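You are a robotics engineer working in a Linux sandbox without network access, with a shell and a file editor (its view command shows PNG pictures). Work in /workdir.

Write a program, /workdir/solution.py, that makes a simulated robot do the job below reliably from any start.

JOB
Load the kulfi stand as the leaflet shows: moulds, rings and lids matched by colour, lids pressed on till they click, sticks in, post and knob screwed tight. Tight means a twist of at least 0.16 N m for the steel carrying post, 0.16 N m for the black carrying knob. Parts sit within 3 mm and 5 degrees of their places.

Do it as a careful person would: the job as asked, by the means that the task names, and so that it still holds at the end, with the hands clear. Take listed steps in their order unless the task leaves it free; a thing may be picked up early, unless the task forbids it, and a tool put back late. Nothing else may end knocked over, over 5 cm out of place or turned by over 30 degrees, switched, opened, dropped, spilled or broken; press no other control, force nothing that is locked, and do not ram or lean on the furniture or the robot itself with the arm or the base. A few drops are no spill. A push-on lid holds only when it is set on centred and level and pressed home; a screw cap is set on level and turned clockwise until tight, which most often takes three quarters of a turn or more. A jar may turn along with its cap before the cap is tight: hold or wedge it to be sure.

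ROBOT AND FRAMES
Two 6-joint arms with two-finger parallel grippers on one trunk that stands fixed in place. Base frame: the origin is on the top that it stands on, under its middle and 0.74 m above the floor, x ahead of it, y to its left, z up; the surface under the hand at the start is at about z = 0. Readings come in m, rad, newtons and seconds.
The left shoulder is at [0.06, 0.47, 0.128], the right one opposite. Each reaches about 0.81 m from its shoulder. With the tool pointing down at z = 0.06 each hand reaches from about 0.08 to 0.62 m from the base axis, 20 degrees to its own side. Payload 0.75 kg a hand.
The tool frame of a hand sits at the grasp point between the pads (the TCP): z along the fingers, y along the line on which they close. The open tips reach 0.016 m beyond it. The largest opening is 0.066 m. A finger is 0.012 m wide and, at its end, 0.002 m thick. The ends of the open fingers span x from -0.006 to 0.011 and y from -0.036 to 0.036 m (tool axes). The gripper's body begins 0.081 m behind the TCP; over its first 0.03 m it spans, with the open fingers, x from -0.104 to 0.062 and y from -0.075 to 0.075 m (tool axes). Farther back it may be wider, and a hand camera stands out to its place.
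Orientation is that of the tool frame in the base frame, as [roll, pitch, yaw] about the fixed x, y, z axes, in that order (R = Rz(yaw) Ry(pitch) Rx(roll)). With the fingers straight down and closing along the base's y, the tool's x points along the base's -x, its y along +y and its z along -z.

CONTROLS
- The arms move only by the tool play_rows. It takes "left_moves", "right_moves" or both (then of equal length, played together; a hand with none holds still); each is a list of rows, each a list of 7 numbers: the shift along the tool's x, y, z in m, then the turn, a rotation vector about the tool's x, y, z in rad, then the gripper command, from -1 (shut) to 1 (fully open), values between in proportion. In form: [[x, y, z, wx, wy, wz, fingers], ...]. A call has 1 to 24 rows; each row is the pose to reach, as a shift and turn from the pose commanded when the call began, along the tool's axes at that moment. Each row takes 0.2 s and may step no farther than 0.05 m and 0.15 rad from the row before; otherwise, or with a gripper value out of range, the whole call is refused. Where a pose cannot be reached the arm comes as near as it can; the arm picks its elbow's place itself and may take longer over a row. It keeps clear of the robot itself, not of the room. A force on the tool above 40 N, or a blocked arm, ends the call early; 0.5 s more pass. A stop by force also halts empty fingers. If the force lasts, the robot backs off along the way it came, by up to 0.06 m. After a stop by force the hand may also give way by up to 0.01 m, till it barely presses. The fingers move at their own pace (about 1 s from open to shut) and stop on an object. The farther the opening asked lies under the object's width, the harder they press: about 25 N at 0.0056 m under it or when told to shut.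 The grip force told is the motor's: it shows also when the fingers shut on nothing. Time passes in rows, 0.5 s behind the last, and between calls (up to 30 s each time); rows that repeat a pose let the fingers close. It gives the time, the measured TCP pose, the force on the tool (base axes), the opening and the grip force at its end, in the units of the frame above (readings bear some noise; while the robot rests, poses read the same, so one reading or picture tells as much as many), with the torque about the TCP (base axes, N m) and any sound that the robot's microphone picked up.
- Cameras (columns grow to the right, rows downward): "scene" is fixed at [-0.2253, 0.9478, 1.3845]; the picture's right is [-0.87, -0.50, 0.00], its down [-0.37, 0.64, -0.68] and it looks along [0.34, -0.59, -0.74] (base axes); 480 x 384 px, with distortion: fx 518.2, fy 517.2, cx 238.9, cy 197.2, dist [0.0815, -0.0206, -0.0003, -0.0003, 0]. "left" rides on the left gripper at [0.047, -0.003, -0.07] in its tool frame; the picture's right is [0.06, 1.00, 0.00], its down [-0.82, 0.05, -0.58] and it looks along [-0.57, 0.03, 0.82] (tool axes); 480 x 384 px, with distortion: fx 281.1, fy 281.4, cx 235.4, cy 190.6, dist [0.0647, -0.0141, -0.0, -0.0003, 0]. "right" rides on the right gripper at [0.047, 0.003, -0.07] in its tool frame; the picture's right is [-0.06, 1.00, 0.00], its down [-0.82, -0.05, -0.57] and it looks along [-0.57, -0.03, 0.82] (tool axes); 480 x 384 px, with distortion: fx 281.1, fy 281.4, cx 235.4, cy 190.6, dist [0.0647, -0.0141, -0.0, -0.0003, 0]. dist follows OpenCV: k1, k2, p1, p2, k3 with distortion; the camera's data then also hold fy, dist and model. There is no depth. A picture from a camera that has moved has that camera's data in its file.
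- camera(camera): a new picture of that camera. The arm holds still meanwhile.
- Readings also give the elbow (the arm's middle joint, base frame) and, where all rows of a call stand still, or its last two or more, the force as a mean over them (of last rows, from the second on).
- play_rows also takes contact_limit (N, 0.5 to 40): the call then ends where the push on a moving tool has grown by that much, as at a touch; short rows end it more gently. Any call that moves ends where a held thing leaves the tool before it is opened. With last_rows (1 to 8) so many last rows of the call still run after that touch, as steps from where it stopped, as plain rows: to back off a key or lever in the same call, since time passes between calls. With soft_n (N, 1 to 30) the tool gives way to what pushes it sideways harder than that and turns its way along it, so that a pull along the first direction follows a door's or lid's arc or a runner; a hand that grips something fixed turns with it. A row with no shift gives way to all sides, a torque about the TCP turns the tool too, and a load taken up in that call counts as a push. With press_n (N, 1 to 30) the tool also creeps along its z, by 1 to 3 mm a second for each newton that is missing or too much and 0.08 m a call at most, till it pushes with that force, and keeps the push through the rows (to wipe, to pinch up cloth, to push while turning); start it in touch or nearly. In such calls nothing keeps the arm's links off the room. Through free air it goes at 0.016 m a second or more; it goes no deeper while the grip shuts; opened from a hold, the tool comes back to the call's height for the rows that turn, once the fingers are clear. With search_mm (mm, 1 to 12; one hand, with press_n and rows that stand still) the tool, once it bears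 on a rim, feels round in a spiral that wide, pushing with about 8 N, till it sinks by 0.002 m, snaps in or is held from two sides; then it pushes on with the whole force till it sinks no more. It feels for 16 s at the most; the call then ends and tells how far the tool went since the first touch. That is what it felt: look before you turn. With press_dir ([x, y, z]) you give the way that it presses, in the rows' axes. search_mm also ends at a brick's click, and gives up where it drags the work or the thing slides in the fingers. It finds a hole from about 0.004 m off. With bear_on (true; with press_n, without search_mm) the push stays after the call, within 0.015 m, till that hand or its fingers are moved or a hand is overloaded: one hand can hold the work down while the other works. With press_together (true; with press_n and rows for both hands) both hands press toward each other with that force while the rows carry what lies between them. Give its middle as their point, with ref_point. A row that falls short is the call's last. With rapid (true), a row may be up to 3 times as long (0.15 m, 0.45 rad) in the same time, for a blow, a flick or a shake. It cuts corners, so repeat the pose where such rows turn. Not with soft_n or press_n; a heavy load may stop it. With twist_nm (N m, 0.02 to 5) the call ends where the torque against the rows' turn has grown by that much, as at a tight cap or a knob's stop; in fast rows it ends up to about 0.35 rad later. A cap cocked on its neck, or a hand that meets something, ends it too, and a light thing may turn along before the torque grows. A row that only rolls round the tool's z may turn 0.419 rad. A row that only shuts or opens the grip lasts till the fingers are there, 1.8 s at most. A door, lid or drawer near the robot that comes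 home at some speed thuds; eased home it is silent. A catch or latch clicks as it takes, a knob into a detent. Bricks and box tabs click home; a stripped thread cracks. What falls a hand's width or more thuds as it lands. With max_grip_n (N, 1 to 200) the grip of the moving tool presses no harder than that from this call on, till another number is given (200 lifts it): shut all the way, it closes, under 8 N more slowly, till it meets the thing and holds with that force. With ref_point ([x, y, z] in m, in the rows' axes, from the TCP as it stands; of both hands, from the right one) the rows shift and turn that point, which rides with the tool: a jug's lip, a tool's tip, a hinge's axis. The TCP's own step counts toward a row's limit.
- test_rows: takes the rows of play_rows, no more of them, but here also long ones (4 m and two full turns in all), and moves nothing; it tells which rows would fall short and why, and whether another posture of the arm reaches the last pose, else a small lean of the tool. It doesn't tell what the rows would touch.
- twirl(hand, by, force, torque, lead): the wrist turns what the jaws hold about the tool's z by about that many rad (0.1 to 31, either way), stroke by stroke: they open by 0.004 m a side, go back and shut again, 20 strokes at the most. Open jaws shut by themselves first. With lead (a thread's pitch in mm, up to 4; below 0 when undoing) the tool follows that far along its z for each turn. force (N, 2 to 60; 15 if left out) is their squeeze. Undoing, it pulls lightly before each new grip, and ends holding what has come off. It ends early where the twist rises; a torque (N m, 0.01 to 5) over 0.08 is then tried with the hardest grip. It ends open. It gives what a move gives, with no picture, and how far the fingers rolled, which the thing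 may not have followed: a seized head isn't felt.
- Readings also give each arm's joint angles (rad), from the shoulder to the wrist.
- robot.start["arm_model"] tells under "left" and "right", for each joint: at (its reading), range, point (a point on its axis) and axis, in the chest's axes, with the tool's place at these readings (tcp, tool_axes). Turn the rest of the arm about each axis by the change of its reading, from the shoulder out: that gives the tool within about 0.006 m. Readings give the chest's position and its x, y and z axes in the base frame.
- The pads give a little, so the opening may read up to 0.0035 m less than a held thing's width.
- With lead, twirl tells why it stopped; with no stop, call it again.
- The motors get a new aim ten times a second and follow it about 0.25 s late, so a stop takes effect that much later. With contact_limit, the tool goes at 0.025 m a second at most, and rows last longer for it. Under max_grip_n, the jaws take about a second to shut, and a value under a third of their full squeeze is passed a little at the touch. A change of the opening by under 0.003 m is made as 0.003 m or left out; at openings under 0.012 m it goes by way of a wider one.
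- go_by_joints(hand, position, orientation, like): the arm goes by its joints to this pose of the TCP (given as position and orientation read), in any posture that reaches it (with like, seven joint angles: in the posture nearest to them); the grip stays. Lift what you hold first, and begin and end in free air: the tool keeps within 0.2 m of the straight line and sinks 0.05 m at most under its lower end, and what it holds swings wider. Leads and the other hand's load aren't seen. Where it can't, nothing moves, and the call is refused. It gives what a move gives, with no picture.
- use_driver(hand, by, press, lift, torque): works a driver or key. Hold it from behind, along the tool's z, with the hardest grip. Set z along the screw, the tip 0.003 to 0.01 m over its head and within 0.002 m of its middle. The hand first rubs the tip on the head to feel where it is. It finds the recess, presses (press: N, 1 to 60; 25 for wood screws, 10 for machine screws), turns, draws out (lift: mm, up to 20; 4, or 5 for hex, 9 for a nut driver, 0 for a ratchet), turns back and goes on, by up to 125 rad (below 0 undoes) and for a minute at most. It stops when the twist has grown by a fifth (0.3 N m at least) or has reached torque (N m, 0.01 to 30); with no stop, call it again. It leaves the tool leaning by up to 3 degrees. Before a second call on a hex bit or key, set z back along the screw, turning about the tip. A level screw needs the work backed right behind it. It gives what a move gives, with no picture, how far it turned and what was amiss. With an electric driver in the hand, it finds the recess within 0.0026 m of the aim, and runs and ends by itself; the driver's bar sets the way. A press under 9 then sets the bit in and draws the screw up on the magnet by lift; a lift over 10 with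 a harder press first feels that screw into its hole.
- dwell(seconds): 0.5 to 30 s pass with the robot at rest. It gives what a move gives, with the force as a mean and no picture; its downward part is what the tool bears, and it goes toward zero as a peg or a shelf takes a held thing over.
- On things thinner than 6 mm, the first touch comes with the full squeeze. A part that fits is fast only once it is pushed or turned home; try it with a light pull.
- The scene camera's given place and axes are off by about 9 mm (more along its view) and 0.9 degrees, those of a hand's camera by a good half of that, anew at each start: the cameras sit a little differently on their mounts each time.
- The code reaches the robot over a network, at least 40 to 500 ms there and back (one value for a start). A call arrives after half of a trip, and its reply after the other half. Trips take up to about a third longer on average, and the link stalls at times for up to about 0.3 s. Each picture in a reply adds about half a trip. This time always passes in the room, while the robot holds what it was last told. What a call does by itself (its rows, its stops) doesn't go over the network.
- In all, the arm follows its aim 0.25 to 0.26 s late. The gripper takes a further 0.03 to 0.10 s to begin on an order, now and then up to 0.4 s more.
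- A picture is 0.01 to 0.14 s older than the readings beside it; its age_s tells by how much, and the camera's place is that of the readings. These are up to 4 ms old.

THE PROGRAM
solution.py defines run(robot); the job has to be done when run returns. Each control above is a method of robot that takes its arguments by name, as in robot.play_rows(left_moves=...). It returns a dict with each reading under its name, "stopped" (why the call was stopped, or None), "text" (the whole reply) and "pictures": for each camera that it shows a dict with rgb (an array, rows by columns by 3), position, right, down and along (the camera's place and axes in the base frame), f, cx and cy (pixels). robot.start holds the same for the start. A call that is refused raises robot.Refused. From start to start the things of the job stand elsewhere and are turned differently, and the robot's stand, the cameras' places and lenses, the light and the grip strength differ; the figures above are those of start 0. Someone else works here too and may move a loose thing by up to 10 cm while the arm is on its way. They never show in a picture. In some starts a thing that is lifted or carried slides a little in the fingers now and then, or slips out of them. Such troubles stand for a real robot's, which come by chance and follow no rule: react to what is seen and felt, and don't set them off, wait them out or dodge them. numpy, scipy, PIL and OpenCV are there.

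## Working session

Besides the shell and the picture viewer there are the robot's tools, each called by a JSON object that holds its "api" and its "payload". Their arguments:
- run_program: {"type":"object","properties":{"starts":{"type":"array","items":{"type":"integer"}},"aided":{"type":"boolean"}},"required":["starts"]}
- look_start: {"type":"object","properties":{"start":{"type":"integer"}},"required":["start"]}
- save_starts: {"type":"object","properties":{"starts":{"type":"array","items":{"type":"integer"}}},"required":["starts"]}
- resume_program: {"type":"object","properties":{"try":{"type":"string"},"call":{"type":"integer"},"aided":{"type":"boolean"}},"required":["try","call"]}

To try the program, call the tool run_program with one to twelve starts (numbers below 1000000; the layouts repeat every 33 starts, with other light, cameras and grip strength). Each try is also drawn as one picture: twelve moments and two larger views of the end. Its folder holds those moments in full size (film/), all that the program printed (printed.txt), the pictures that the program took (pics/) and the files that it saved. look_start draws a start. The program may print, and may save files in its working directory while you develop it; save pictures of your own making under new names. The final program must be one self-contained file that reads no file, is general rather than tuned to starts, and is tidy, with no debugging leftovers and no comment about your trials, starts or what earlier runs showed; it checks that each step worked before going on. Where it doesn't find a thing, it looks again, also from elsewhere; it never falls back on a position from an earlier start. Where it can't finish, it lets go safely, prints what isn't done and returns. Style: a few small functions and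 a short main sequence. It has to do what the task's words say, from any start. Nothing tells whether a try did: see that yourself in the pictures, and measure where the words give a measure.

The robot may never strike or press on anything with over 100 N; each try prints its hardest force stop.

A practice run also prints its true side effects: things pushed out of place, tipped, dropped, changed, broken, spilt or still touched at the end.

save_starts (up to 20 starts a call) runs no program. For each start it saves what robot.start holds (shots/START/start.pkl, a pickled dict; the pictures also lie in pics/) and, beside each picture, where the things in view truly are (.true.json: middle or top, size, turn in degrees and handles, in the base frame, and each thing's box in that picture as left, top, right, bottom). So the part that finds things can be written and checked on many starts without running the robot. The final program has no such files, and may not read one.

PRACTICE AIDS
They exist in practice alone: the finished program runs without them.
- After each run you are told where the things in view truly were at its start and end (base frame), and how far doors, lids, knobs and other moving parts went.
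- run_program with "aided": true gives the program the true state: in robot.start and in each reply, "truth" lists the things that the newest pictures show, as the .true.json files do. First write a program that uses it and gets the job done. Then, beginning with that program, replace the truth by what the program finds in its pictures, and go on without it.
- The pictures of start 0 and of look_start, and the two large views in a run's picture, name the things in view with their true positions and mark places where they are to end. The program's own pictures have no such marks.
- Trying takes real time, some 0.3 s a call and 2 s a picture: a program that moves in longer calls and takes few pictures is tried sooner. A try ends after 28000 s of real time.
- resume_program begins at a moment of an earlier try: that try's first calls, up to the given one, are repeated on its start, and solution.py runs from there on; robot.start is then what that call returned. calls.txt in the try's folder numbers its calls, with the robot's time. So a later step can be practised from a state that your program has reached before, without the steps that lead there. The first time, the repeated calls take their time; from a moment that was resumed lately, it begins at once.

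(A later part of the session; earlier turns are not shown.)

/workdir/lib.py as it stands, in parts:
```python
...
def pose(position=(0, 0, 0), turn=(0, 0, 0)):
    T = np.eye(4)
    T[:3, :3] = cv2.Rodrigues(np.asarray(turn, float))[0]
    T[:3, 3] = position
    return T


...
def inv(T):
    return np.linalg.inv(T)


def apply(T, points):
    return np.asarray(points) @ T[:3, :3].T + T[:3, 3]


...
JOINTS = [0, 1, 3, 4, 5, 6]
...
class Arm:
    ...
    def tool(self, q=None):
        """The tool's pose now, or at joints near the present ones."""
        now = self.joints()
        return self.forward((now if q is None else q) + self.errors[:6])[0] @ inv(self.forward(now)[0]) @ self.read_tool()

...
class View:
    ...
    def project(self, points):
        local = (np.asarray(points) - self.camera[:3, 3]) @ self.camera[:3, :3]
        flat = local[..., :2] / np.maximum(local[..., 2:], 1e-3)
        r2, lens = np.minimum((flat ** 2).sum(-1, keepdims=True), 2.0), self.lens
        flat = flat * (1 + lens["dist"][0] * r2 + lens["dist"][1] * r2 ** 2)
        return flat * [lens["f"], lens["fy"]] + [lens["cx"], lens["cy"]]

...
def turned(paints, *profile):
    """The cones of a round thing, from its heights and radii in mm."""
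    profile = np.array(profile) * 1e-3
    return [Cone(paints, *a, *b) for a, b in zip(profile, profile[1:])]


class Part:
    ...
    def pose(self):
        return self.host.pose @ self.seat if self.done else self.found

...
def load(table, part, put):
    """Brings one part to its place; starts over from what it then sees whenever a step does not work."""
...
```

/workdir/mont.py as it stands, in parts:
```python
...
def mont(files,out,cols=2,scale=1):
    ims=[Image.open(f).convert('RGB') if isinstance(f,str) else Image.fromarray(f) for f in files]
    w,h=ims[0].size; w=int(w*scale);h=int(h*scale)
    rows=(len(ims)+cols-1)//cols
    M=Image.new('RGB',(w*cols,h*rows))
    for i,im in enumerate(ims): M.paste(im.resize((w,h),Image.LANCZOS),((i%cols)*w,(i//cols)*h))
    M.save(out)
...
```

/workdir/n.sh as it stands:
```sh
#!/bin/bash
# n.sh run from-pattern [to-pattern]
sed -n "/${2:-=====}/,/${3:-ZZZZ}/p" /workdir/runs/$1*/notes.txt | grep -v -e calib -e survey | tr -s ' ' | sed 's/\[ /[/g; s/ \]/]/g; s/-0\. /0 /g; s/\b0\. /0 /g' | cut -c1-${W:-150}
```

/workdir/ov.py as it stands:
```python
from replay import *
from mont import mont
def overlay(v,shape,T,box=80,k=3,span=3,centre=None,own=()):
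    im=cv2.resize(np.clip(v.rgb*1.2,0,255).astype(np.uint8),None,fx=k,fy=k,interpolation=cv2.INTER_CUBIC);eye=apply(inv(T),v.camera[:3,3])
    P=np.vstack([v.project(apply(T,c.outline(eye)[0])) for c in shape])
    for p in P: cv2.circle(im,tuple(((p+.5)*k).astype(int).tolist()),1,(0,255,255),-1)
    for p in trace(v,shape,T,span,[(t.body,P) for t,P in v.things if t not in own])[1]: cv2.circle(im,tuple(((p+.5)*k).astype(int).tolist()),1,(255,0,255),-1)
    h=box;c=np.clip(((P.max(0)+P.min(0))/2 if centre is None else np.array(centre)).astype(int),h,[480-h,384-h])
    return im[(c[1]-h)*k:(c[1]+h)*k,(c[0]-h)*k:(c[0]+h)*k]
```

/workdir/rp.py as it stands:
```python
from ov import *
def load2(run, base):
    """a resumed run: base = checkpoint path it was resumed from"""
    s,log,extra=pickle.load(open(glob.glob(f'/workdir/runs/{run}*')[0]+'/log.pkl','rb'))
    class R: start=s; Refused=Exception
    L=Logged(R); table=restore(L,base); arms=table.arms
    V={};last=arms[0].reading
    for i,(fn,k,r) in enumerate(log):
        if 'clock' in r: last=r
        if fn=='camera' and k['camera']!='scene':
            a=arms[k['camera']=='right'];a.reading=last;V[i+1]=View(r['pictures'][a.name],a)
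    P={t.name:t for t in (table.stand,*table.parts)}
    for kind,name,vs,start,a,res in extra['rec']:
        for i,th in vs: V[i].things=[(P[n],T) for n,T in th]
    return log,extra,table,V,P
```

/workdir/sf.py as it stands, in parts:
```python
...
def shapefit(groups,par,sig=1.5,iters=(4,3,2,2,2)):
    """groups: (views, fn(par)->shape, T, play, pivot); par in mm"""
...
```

```bash
cd /workdir && W=220 ./n.sh 025_start38 | head -80; W=220 ./n.sh 024_start38 | tail -80
```

```text
 0 ===== knob
 2 measure knob 58 0.94 [-0.6 0.3 4. 0 0 0.] [0.4534 0.3703 0.004]
 2 plan knob cost 0.42 lean 0.1 turn -0.9
 4 measure knob 40 0.65 [-0.2 0.3 -1.7 0 0 -0.] [0.4532 0.3707 0.0023]
 11 at [0.8169 -0.7084 0.0774]
 12 grip 0.0323 32.9
 13 leave 0.0 -0.0
 15 in hand knob 29 0.76 [2.1 0.9 -2. 0.2 -0.5 -0.] w 0.0323
 15 stand 162 0.54 [-0.9 0 -0.3 -0.1 0.1 -4.5] [0.3165 0.0271 -0.0003]
 18 in hand knob 24 0.63 [0 0 0 0.5 -0.7 0.] w 0.0323
 18 stand 266 0.47 [0.3 -0.2 -0.3 -0.2 -0.1 0.1] [0.3163 0.0268 -0.0003]
 24 over [0.7933 0.7313 0.] [-1.3397 0.2239 25.5121]
 25 enter [0.2473 0.5638 11.6602] [-2.3 6.5 0.9]
 26 down [0.2473 0.5638 11.6602] [0.2 -1.1 4.9]
 29 screw left 0.0 5.4
 33 stand 126 0.41 [-0.5 -0.6 -0.4 -0.3 0.3 -4.9] [0.3157 0.0273 -0.0004]
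 33 measure knob 29 0.51 [0 0.1 -0.1 0 0 0.] [0.3159 0.0273 0.1679]
 33 rise 0.011 [0.3158 0.0273 0.157]
 34 regrip [0.5272 -0.3396 -0.7608]
 37 stroke None 5.3963 [-0.11 0.06 0.12] [-3.9 8.3 -3.2] 0.0327 [4.0897 5.4614 18.5513]
 42 stand 65 0.24 [-5. 1.7 0 0 0.1 52.9] [0.3177 0.0323 -0.]
 42 TROUBLE knob: the stand has been moved
 45 measure knob 43 0.69 [-7. 2.4 11.2 0 0 0.] [0.3184 0.0342 0.1683]
 45 plan knob cost 0.15 lean 0.1 turn -0.0
 47 measure knob 38 0.61 [-6.7 2.4 10.7 0 0 -0.] [0.3184 0.0339 0.1677]
 51 at [-1.3595 -0.036 0.9827]
 52 grip 0.0327 33.2
 53 leave 0.0 -0.0
 55 in hand knob 25 0.68 [1.3 0.8 -1.5 -0.8 -0.4 -0.] w 0.0327
 55 stand 21 0.08 [5.7 3.8 0 0 0.1 -18.1] [0.3193 0.0215 0.]
 55 REFIND STAND
 55 TROUBLE knob: the stand has been moved
 55 leave 0.0 -0.0
 56 ! play_rows stopped in row 3 (left hand): the force on the tool passed its limit at 40 N (the readings are from after the stop); the commanded pose is now the measured one {}
 56 TROUBLE knob: the left hand met something or lost its load
 56 FAILED giving up on the knob
 11 in hand post 60 0.9 [-1.1 0.8 1.7 2.6 19.2 -0.] w 0.0248
 11 stand 169 0.49 [0 0.3 -0.3 0.1 0 2.9] [0.3158 0.0256 -0.0003]
 14 in hand post 55 0.82 [-0.1 0.1 0.1 -0.7 -1.7 -0.] w 0.0248
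 14 stand 274 0.44 [0.5 -0.1 -0.4 -0.2 -0.1 -0.4] [0.3156 0.0251 -0.0004]
 16 over [-0.0969 -0.1892 -0.] [0.6172 -0.7163 25.715]
 17 enter [2.2566 -6.4059 17.6584] [-1.9 2.4 9.6]
 18 enter [2.2335 -6.2208 17.5466] [-1.4 2.9 13.1]
 20 TROUBLE post: it did not go in
 20 leave 0.0 -0.0
 22 in hand post 61 0.91 [0.1 -0.1 -2.5 -1.5 41.7 0.] w 0.0248
 22 stand 177 0.53 [-0.5 0.3 -0.3 -0.1 0.1 -0.1] [0.3159 0.0256 -0.0003]
 25 in hand post 54 0.81 [-2.1 0 1.7 -1.5 -22.7 -0.] w 0.0248
 25 stand 274 0.46 [0.4 -0.2 -0.3 -0.2 -0.1 0.1] [0.3157 0.0252 -0.0003]
 28 over [0.6719 -0.7309 -0.] [0.1347 -0.6792 32.0659]
 29 enter [-0.1665 0.3789 8.7645] [-2.5 7.1 1.6]
 30 enter [-0.2187 0.2211 8.753] [-3. 5.8 7.8]
 32 TROUBLE post: it did not go in
 32 leave 0.0 -0.0
 34 in hand post 59 0.88 [1.9 0.1 -1.8 -3.5 -0.5 -0.] w 0.0248
 34 stand 174 0.51 [-0.5 0.1 -0.2 0 0 0.4] [0.3158 0.0257 -0.0002]
 37 in hand post 57 0.85 [0.1 0 -0.2 0.3 0.3 0.] w 0.0248
 37 stand 255 0.42 [0.6 -0.1 -0.4 -0.1 -0.2 -0.5] [0.3157 0.0251 -0.0004]
 39 over [-0.2983 0.3506 -0.] [0.8777 -1.3542 26.9278]
 40 enter [0.5137 -0.9156 8.1982] [-3.5 4.6 -1.3]
 41 enter [0.0778 -0.2089 6.7885] [-6.5 9.1 1.5]
 44 screw left 0.0 5.4
 48 stand 129 0.41 [-0.3 -0.3 -0.4 -0.3 0.4 -4.2] [0.3154 0.0255 -0.0004]
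 52 regrip [-0.7276 -0.542 0.4306]
 55 stroke None 5.4085 [-0.12 -0.06 0.13] [-0.9 0.5 1.6] 0.0248 [2.5256 -0.6237 11.5398]
 60 stand 115 0.39 [-0.2 0 -0.5 -0.3 0.3 -0.3] [0.3154 0.0256 -0.0005]
 63 regrip [-0.5279 -0.0401 -0.7641]
 66 stroke None 10.8068 [-0.06 0.21 0.09] [4.3 -7.5 0.1] 0.0248 [0.5125 0.4547 11.7925]
 71 stand 121 0.4 [-1.1 0.9 -0.5 -0.2 0.5 14.5] [0.3164 0.0267 -0.0005]
 74 regrip [0.1595 -0.8455 1.2039]
 77 stroke None 16.2098 [-0.09 0.05 0.11] [-0.2 -0.6 -0.1] 0.0251 [1.4771 -0.8708 8.9138]
 82 stand 122 0.41 [0.2 -0.2 -0.3 -0.3 0.4 0.7] [0.3162 0.0265 -0.0003]
 85 regrip [1.019 -0.3136 -0.3929]
 88 stroke None 21.6141 [-0.18 -0.09 0.1] [-0.7 -2.1 3.] 0.0248 [1.1347 -0.6042 8.628]
 93 stand 127 0.42 [-0.1 0.2 -0.3 -0.3 0.5 -0.9] [0.3164 0.0267 -0.0003]
 96 regrip [0.6301 -0.6836 0.0955]
 99 ! play_rows stopped in row 4 (left hand): the torque grew by the amount asked; the commanded pose is now the measured one {}
 99 stroke stopped in row 4 (left hand): the torque grew by the amount asked; the commanded pose is now the measured one 25.0518 [0.07 0.12 -0.25] [2.1 -2.6 1.6] 0.0248 [0.8687 0.0242 8.4102]
 106 stand 131 0.42 [0.4 0.2 -0.4 0.1 0 6.2] [0.3165 0.0262 -0.0004]
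 110 regrip [-0.1199 -0.3188 -0.7155]
 114 tighten 0.0625 [0.3]
 117 CHECKPOINT post
 117 ===== knob
 119 measure knob 56 0.9 [-1.5 0.8 3.9 0 0 0.] [0.4525 0.3708 0.0039]
 119 plan knob cost 0.42 lean 0.1 turn -0.9
 121 measure knob 50 0.81 [0.4 -0.3 -2.2 0 0 0.] [0.4529 0.3705 0.0017]
 123 at [0.4668 -1.2634 -0.2318]
 124 grip 0.0317 32.8
 125 leave 0.0 -0.0
 127 in hand knob 31 0.91 [1.6 0.7 -1.7 -1. -26.1 -0.] w 0.0317
 127 stand 159 0.54 [-1.1 0.6 -0.3 0 0.1 -0.6] [0.3172 0.0273 -0.0003]
 130 in hand knob 23 0.68 [-0.1 0.1 0 0.2 -19.9 0.] w 0.0317
 130 stand 229 0.39 [0.4 -0.5 -0.2 -0.1 -0.1 2.4] [0.3166 0.0269 -0.0002]
 133 over [-0.1037 0.266 0.] [-0.4776 0.7248 25.9542]
 134 enter [0.4058 -0.0516 11.2372] [-5. 5.3 6.7]
 135 enter [0.5259 -0.1539 11.2751] [-3. 4.6 9.4]
 137 TROUBLE knob: it did not go in
 137 leave 0.0 -0.0
 139 in hand knob 31 0.94 [0.1 -0.1 0 -0.8 -11.5 -0.] w 0.0317
 139 stand 167 0.54 [-0.5 0.2 -0.3 -0.1 0.1 -1.4] [0.3168 0.0274 -0.0003]
 142 in hand knob 24 0.73 [-0.2 0 0.2 -0.2 -12.2 -0.] w 0.0314
 142 stand 243 0.41 [0.8 -0.1 -0.4 -0.3 0 1.1] [0.3167 0.0266 -0.0004]
 144 over [-0.1865 -0.2581 0.] [-0.4235 1.3146 26.6527]
 145 enter [0.2836 0.2578 11.539] [-7.8 12.4 4.5]
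 146 enter [0.1758 0.2564 11.477] [-8.1 13.3 6.5]
 148 TROUBLE knob: it did not go in
 148 leave 0.4041 -0.0
 150 in hand knob 30 0.91 [0.3 0 -0.1 -0.1 -16.7 -0.] w 0.0314
 150 stand 163 0.55 [-0.4 0.2 -0.3 -0.1 0.1 -1.5] [0.3169 0.027 -0.0003]
 153 in hand knob 24 0.73 [-0.4 0 0.4 -0.8 -12.1 -0.] w 0.0314
 153 stand 278 0.48 [0.5 -0.1 -0.5 -0.1 0 1.] [0.3168 0.0265 -0.0005]
 154 over [0.2313 -0.3791 0.] [-0.8386 1.4311 26.6161]
 155 enter [0.0783 0.7276 11.9296] [0.3 0.9 11.]
 156 enter [0.0771 0.6676 11.8154] [-7. 12.2 9.]
 158 TROUBLE knob: it did not go in
 158 FAILED giving up on the knob
```

```bash
cd /workdir && cat > t1.py <<'E'
from rp import *
log,extra,table,V,P=load2('025_start38','/workdir/runs/024_start38/cp_post.pkl')
for i,(fn,k,r) in enumerate(log[:45],1):
    if fn=='play_rows':
        rows=np.array(k['left_moves'])
        print(i,len(rows),'last',rows[-1].round(4),'q',np.array(r['left_joint angles'])[JOINTS],'p',r['left_position'],'F',r['left_contact_force'],'w',r['left_width'], r['clock'])
E
python3 t1.py | sed -n '18,50p' | tr -s ' ' | cut -c1-230; ls runs/025_start38 runs/025_start38/film; cat runs/025_start38/printed.txt
```

```text
22 1 last [-0.0035 -0.0025 -0.0059 0.0111 -0.0188 0.0012 -1. ] q [1.016 0.463 0.991 0.058 1.595 0.075] p [0.3158, 0.0358, 0.2062] F [-4.9, 8.1, -4.7] w 0.0323 1032.5
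23 1 last [-0.0002 0.0024 -0. -0.012 -0.001 -0.0003 -1. ] q [1.016 0.463 0.99 0.044 1.593 0.08 ] p [0.3185, 0.0368, 0.2066] F [-3.6, 6.9, -4.5] w 0.0323 1033.3
24 1 last [ 0.0032 -0.0019 0.0045 0.0107 0.0161 0.0151 -1. ] q [1.016 0.463 0.993 0.056 1.592 0.073] p [0.3165, 0.0357, 0.2057] F [1.8, -3.5, 1.9] w 0.0323 1034.1
25 7 last [-0.0007 0.0009 0.0163 -0.0021 0.0322 -0.0019 -1. ] q [1.014 0.487 0.997 0.054 1.59 0.072] p [0.3183, 0.0355, 0.192] F [-2.3, 6.5, 0.9] w 0.0323 1036.1
26 2 last [ 0.0001 -0.0001 -0.0011 0.0001 -0.0021 0.0001 -1. ] q [1.014 0.487 0.997 0.054 1.59 0.072] p [0.3183, 0.0355, 0.192] F [0.2, -1.1, 4.9] w 0.0323 1037.1
27 3 last [-0.0007 0.0033 -0.0092 -0.0028 -0.022 -0.0101 -1. ] q [1.014 0.487 0.998 0.054 1.588 0.07 ] p [0.3185, 0.0355, 0.192] F [4.0, -7.0, 5.1] w 0.0323 1038.3
28 1 last [-0. 0. 0. -0. 0. -0. 0.303] q [1.014 0.487 1.002 0.052 1.588 0.072] p [0.3183, 0.0361, 0.1908] F [-0.4, 1.1, -1.6] w 0.0436 1039.3
29 6 last [ 0.0015 -0.0025 -0.0541 -0.0034 0.0119 0.0129 0.303 ] q [1.012 0.517 0.752 0.051 1.808 0.072] p [0.3161, 0.0413, 0.2499] F [-6.5, 9.8, -5.5] w 0.0436 1041.1
30 4 last [-0.0046 0.0009 0.0426 0.001 0.1128 0.0061 0.4242] q [1.014 0.628 0.696 0.058 1.861 0.066] p [0.3183, 0.0341, 0.2099] F [-4.8, 5.8, -1.7] w 0.0475 1042.5
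31 3 last [ 0.002 0.0057 0.0105 -0.0051 -0.0346 -0.03 0.4242] q [1.012 0.579 0.848 0.052 1.738 0.073] p [0.3197, 0.0352, 0.1898] F [6.6, -10.9, 2.6] w 0.0475 1043.7
32 22 last [ 0.0002 0. 0. -0.0022 -0. -2.6987 0.4242] q [1.009 0.576 0.853 0.047 1.735 2.768] p [0.3213, 0.0369, 0.1902] F [3.0, -5.4, -0.2] w 0.0475 1048.7
34 2 last [ 0.0002 0.0084 0.0006 -0.0153 -0.0013 0.0109 0.4242] q [1.009 0.572 0.86 0.061 1.738 2.772] p [0.318, 0.037, 0.1906] F [5.3, -9.7, 2.9] w 0.0475 1050.6
35 1 last [ 0. -0. -0. 0. -0. 0. -1.] q [1.007 0.571 0.86 0.061 1.742 2.773] p [0.3185, 0.0383, 0.1903] F [6.8, -8.9, 2.4] w 0.0327 1051.6
36 24 last [ 0.0002 -0. -0. 0.0024 0. 3.0369 -1. ] q [ 1.004 0.569 0.866 0.058 1.726 -0.251] p [0.3218, 0.0377, 0.1899] F [5.1, -4.4, 0.8] w 0.0327 1059.4
37 19 last [ 0.0002 -0.0001 0. 0.0019 0. 2.3811 -1. ] q [ 1.005 0.564 0.878 0.058 1.742 -2.634] p [0.3183, 0.0422, 0.1895] F [-3.9, 8.3, -3.2] w 0.0327 1063.8
38 3 last [ 0.0012 -0.0063 0.0049 0.0134 -0.014 -0.0169 -1. ] q [ 1.005 0.564 0.876 0.058 1.742 -2.635] p [0.3183, 0.0422, 0.1894] F [-2.6, 3.8, 0.1] w 0.0327 1065.0
39 1 last [ 0. 0. 0. -0. 0. -0. 0.4242] q [ 1.005 0.564 0.876 0.058 1.747 -2.635] p [0.3176, 0.0424, 0.1895] F [-5.0, 6.2, -3.4] w 0.0469 1066.0
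40 24 last [ 0.0002 0. -0. -0.0024 -0. -3.0269 0.4242] q [1.005 0.565 0.878 0.059 1.74 0.386] p [0.3179, 0.0412, 0.1886] F [4.6, -6.9, 2.3] w 0.0469 1071.4
41 19 last [ 0.0006 0.0003 -0.0006 -0.0036 -0.0008 -2.3782 0.4242] q [1.005 0.564 0.876 0.058 1.747 2.763] p [0.3177, 0.0423, 0.189] F [-0.9, 1.3, -1.2] w 0.0469 1075.8
43 24 last [ 0.0004 0.0071 -0.0643 0.1467 0.0087 2.2405 0.6061] q [1.009 0.538 0.71 0.056 1.833 0.553] p [0.318, 0.0397, 0.2513] F [7.2, -11.6, 5.0] w 0.0528 1082.0
44 6 last [-0. -0.0005 -0.0054 0.0171 -0.049 0.4851 0.6061] q [1.009 0.476 0.805 0.059 1.744 0.066] p [0.3169, 0.0395, 0.2551] F [7.3, -9.8, 4.3] w 0.0528 1083.8
runs/025_start38:
calls.txt
cp_lids.pkl
cp_moulds.pkl
cp_post.pkl
cp_sticks.pkl
film
film.png
log.pkl
notes.txt
pics
printed.txt
solution.py

runs/025_start38/film:
00_780s.png
01_821s.png
02_821s.png
03_870s.png
04_916s.png
05_916s.png
06_968s.png
07_968s.png
08_1024s.png
09_1082s.png
10_1082s.png
11_1097s.png
knob: the stand has been moved
knob: the stand has been moved
knob: the left hand met something or lost its load
FAILED giving up on the knob
```

```bash
cd /workdir && python3 - <<'E'
import pickle
s=pickle.load(open('shots/0/start.pkl','rb'))
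print(s['arm_model']['left'])
print(s.keys())
E
ls start0 start0/pics
```

```text
{'at': [1.11317, 0.66008, 0.0, 0.62448, 0.0014, 1.88146, 1.10287], 'range': [[-3.05433, 3.05433], [-1.81514, 1.22173], [0.0, 0.0], [0.03491, 3.10669], [-3.05433, 3.05433], [-1.8326, 2.19911], [-3.05433, 3.05433]], 'point': [[0.06, 0.47, -0.048], [0.06, 0.47, 0.0], [0.06, 0.47, 0.0], [0.1621, 0.2628, 0.2005], [0.2468, 0.0906, 0.2569], [0.2892, 0.0046, 0.2852], [0.288, 0.0068, 0.1805]], 'axis': [[0.0, 0.0, -1.0], [0.8971, 0.4418, 0.0], [0.0, 0.0, 0.0], [0.8971, 0.4418, 0.0], [-0.4239, 0.8606, -0.2823], [0.8973, 0.4415, -0.0013], [0.012, -0.0213, 0.9997]], 'slides': [False, False, False, False, False, False, False], 'tcp': [0.2869, 0.0088, 0.0855], 'tool_axes': [[-0.9999, 0.0097, 0.0114], [0.01, 0.9997, 0.0212], [-0.0112, 0.0213, -0.9997]]}
dict_keys(['stopped', 'text', 'clock', 'left_position', 'left_orientation', 'left_contact_force', 'left_torque', 'left_width', 'left_finger_force', 'left_joint angles', 'left_elbow', 'right_position', 'right_orientation', 'right_contact_force', 'right_torque', 'right_width', 'right_finger_force', 'right_joint angles', 'right_elbow', 'chest position', 'chest axes', 'pictures', 'arm_model'])
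start0:
pics

start0/pics:
000_left.json
000_left.png
000_right.json
000_right.png
000_scene.json
000_scene.png
```

```bash
cd /workdir && cat > t1.py <<'E'
from rp import *
log,extra,table,V,P=load2('025_start38','/workdir/runs/024_start38/cp_post.pkl')
ims=[]
for i in (2,4,15,18,33,42,45,47):
    v=V[i]; im=cv2.resize(np.clip(v.rgb*1.6,0,255).astype(np.uint8),None,fx=2,fy=2,interpolation=cv2.INTER_CUBIC)
    for z in np.linspace(-0.02,0.03,11):
        p=v.project(apply(v.tool,[0,0,z])); cv2.circle(im,tuple(((p+.5)*2).astype(int).tolist()),2,(0,255,255) if abs(z)>1e-6 else (255,0,0),-1)
    c=((v.project(apply(v.tool,[0,0,0.008]))+.5)*2).astype(int)
    ims.append(im[c[1]-280:c[1]+140,c[0]-240:c[0]+240])
mont(ims,'v/a.png',4,1)
E
python3 t1.py
```

```text
(no output)
```

View /workdir/v/a.png

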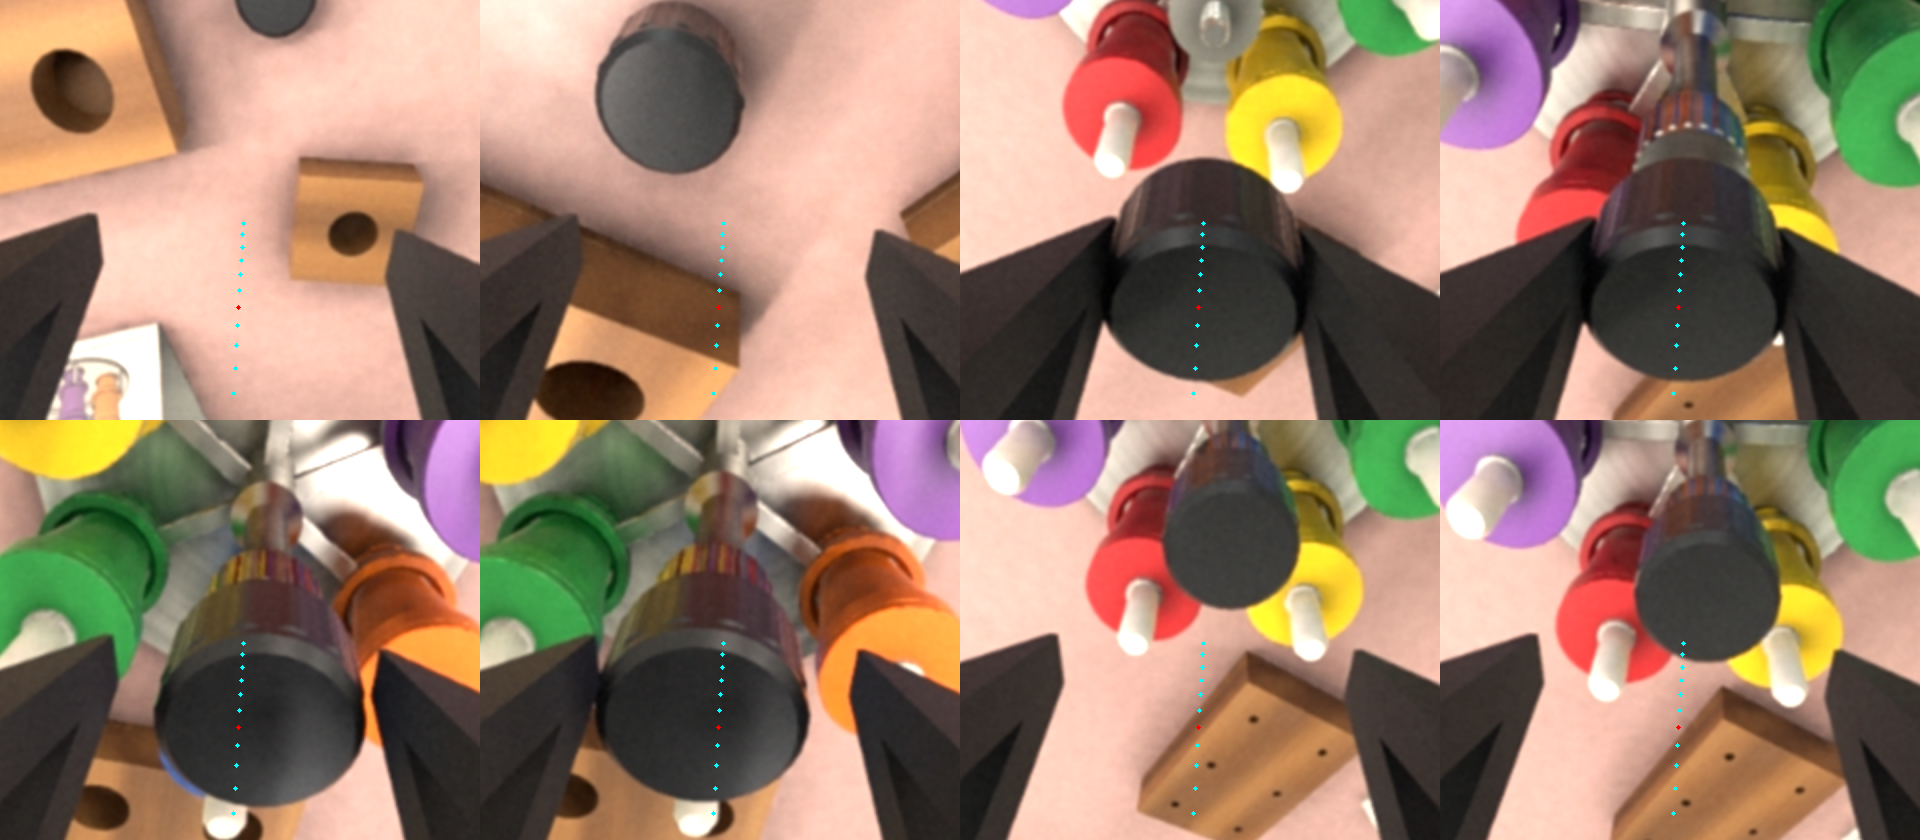

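```bash
cd /workdir && cat > t1.py <<'E'
from rp import *
from sf import shapefit
log,extra,table,V,P=load2('025_start38','/workdir/runs/024_start38/cp_post.pkl')
a=table.left
print('errors',a.errors*1e3, table.right.errors*1e3)
for i in (25,28,31,32,34,35,36,37,38,39,40,41):
    a.reading=log[i-1][2]; T=a.tool()
    print(i,'pad',apply(T,[0,0,.008])*1e3,'tilt',T[:2,2]*1e3)
k=table.knob
def sh(r,r2,h1,h): return turned((),(0,r),(h1,r),(h,r2))
g=[([V[2],V[4]],sh,pose((.4532,.3706,0)),[.004,.004,0.0001,0,0,0],.011),
   ([V[45],V[47]],sh,pose((.3184,.034,0.168)),[.004,.004,0.004,0,0,0],.011),
   ([V[33]],sh,pose((.3158,.0273,0.168)),[.004,.004,0.004,0,0,0],.011),
   ([V[42]],sh,pose((.3184,.034,0.168)),[.004,.004,0.004,0,0,0],.011),
   ([V[15]],sh,[r for r in extra['rec'] if r[0]=='grip'][0][5],[.004,.004,0.004,0.01,0.01,0],.011)]
g[4]=([V[15]],sh,V[15].tool@g[4][2],g[4][3],.011)
par,Ts=shapefit(g,[16.5,14.7,20,22],sig=2)
ims=[]
for gg,T in zip(g,Ts):
    print(T[:3,3]*1e3)
    for v in gg[0]:
        v.things=[]
        ims.append(overlay(v,sh(*par),T,box=75,k=3))
print('in hand',(inv(V[15].tool)@Ts[4])[:3,3]*1e3)
mont(ims,'v/a.png',4,1)
E
python3 t1.py
```

```text
errors [ 35.1612   2.0161   4.4331 -56.1955 -32.805  -70.4142   2.9472  -2.0144  -8.6472   1.2938  -3.4264  -1.4895] [-25.6044   1.4448  -5.1567  28.8444  68.9685  -0.1863  -1.6142  -1.3372  -5.8291  -8.4597   3.2394   2.8397]
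25 pad [315.9957  26.4974 181.8706] tilt [ 50.3099 -80.9493]
28 pad [315.984   27.1479 180.6663] tilt [ 49.803  -76.4721]
31 pad [316.9213  26.6911 179.1252] tilt [5.4294 1.0261]
32 pad [318.5923  28.409  179.5655] tilt [8.694 1.316]
34 pad [315.1513  28.5835 179.7845] tilt [-5.2884 -0.0847]
35 pad [315.7315  29.9099 179.4772] tilt [-6.8308  3.753 ]
36 pad [319.0765  29.1456 179.196 ] tilt [ 1.8981 -7.3211]
37 pad [315.5935  33.9263 178.6655] tilt [-9.7194 13.1207]
38 pad [315.6626  33.9298 178.5692] tilt [-8.7514 12.8191]
39 pad [314.8989  34.1934 178.629 ] tilt [-11.2156  16.5683]
40 pad [315.156   32.953  177.7273] tilt [-9.6779 10.343 ]
41 pad [315.0219  34.095  178.1354] tilt [-10.8193  17.8842]
par [16.88 15.67 21.61 22.94] sd [0.0125 0.34   0.05   0.36  ] med [0.36, 0.25, 0.2, 0.15, 1.12] [219, 212, 96, 99, 19]
[453.3566 369.7684   0.0597]
[318.8336  33.3395 166.6647]
[316.3765  27.2861 167.9462]
[319.0214  33.0374 166.8005]
[318.9309  19.0429 236.7007]
in hand [ 6.0947 -1.6617 27.2397]
```

View /workdir/v/a.png

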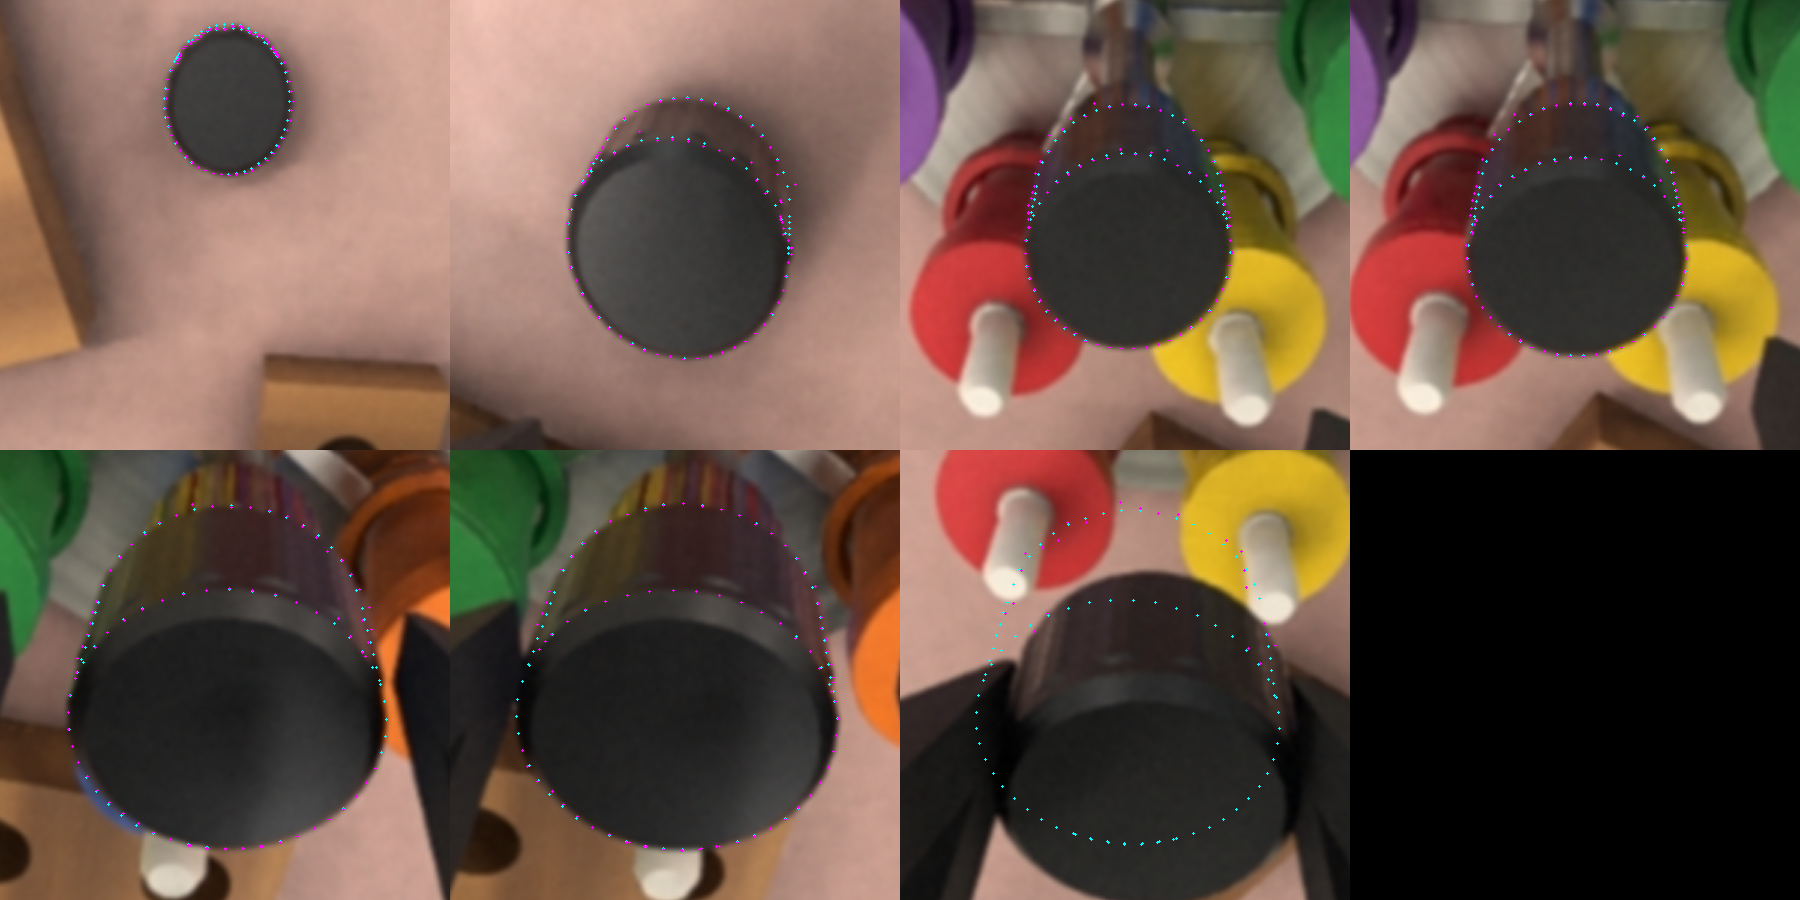

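```bash
cd /workdir && cat replay.py mont.py; cat > t1.py <<'E'
import pickle,glob
for d in sorted(glob.glob('runs/*')):
    try:
        x=pickle.load(open(d+'/log.pkl','rb'))
        s,log=x[:2]
        print(d,len(x),len(log),sum(l[0]=='camera' for l in log),round(s['clock']),list(x[2].keys()) if len(x)>2 else None)
    except Exception as e: print(d,e)
E
python3 t1.py
```

```text
from lib import *
import glob
def load(run):
    d=glob.glob(f'/workdir/runs/{run}*')[0] if '/' not in run else run
    s,log,extra=pickle.load(open(d+'/log.pkl','rb'))
    class Rb: start=s
    Logged(type('X',(),dict(start=s,Refused=Exception)))
    arms=[Arm(Rb,n) for n in ('left','right')]
    if 'errors' in extra:
        for a,e in zip(arms,extra['errors']): a.errors=e
    views={};last=s
    for i,(fn,k,r) in enumerate(log):
        if 'clock' in r: last=r
        if fn=='camera' and k['camera']!='scene':
            a=arms[k['camera']=='right'];a.reading=last
            views[i+1]=View(r['pictures'][a.name],a)
    return s,log,extra,arms,views
import sys
from PIL import Image
def mont(files,out,cols=2,scale=1):
    ims=[Image.open(f).convert('RGB') if isinstance(f,str) else Image.fromarray(f) for f in files]
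    w,h=ims[0].size; w=int(w*scale);h=int(h*scale)
    rows=(len(ims)+cols-1)//cols
    M=Image.new('RGB',(w*cols,h*rows))
    for i,im in enumerate(ims): M.paste(im.resize((w,h),Image.LANCZOS),((i%cols)*w,(i//cols)*h))
    M.save(out)
if __name__=='__main__':
    mont(sys.argv[4:],sys.argv[1],int(sys.argv[2]),float(sys.argv[3]))
runs/003_start0 2 40 19 0 None
runs/004_start0 2 226 89 0 None
runs/004_start4 2 226 89 0 None
runs/004_start7 2 226 89 0 None
runs/005_start0 3 46 20 0 ['errors']
runs/006_start0 3 194 54 0 ['errors']
runs/007_start1 3 95 44 0 ['errors', 'stand']
runs/007_start15 3 95 44 0 ['errors', 'stand']
runs/007_start18 3 95 44 0 ['errors', 'stand']
runs/007_start24 3 103 48 0 ['errors', 'stand']
runs/007_start29 3 95 44 0 ['errors', 'stand']
runs/007_start9 3 95 44 0 ['errors', 'stand']
runs/008_start0 3 1 0 0 ['errors']
runs/009_start0 3 22 0 0 ['errors']
runs/010_start4 3 192 77 0 ['errors']
runs/011_start4 3 104 21 0 ['errors']
runs/012_start4 3 36 0 0 ['errors', 'out']
runs/013_start4 3 173 0 0 ['errors']
runs/014_start4 3 24 8 0 ['errors']
runs/015_start4 3 23 8 0 ['errors']
runs/016_start4 3 6 3 0 ['errors']
runs/017_start4 3 49 20 0 ['errors']
runs/018_start4 3 102 22 0 ['errors']
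runs/019_start4 3 61 13 0 ['errors']
runs/020_start4 3 194 2 0 ['errors']
runs/021_start18 3 518 177 0 ['errors']
runs/021_start4 3 258 80 0 ['errors']
runs/022_start34 3 431 113 0 ['errors', 'rec']
runs/022_start38 3 452 121 0 ['errors', 'rec']
runs/022_start51 3 259 77 0 ['errors', 'rec']
runs/023_start38 3 192 40 0 ['errors', 'rec']
runs/024_start38 3 158 22 0 ['errors', 'rec']
runs/025_start38 3 56 9 0 ['errors', 'rec']
```

```bash
cd /workdir && cat > cal.py <<'E'
from replay import *
RUNS=['007_start1','007_start15','007_start18','007_start24','007_start29','007_start9','010_start4','021_start18','021_start4','022_start34','022_start38','022_start51','005_start0']
def calviews(run):
    s,log,extra,arms,V=load('/workdir/runs/'+run)
    out={}
    for a in arms: out[a.name]=[v for i,v in V.items() if v.arm is a][:9]
    return arms,out
E
cat > t1.py <<'E'
from cal import *
from mont import mont
ims=[];D={}
for run in RUNS:
    arms,vs=calviews(run); D[run]=(arms,vs)
for run in RUNS[:6]:
    arms,vs=D[run]
    for a in arms:
        v=vs[a.name][0]
        med=np.median([w.rgb for w in vs[a.name]],axis=0)
        im=cv2.resize(np.clip(med*1.5,0,255).astype(np.uint8),None,fx=4,fy=4,interpolation=cv2.INTER_CUBIC)
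        for sd in (-1,1):
            for p in ((0.009,sd*v.width/2,.016),(-0.003,sd*v.width/2,.016)):
                cv2.circle(im,tuple(((v.project(apply(v.tool,p))+.5)*4).astype(int).tolist()),3,(0,255,255),-1)
        ims.append(np.hstack([im[215*4:335*4,85*4:145*4],im[215*4:335*4,315*4:375*4]]))
mont(ims,'v/a.png',4,1)
E
time python3 t1.py
```

```text
real	0m10.745s
user	0m7.832s
sys	0m3.384s
```

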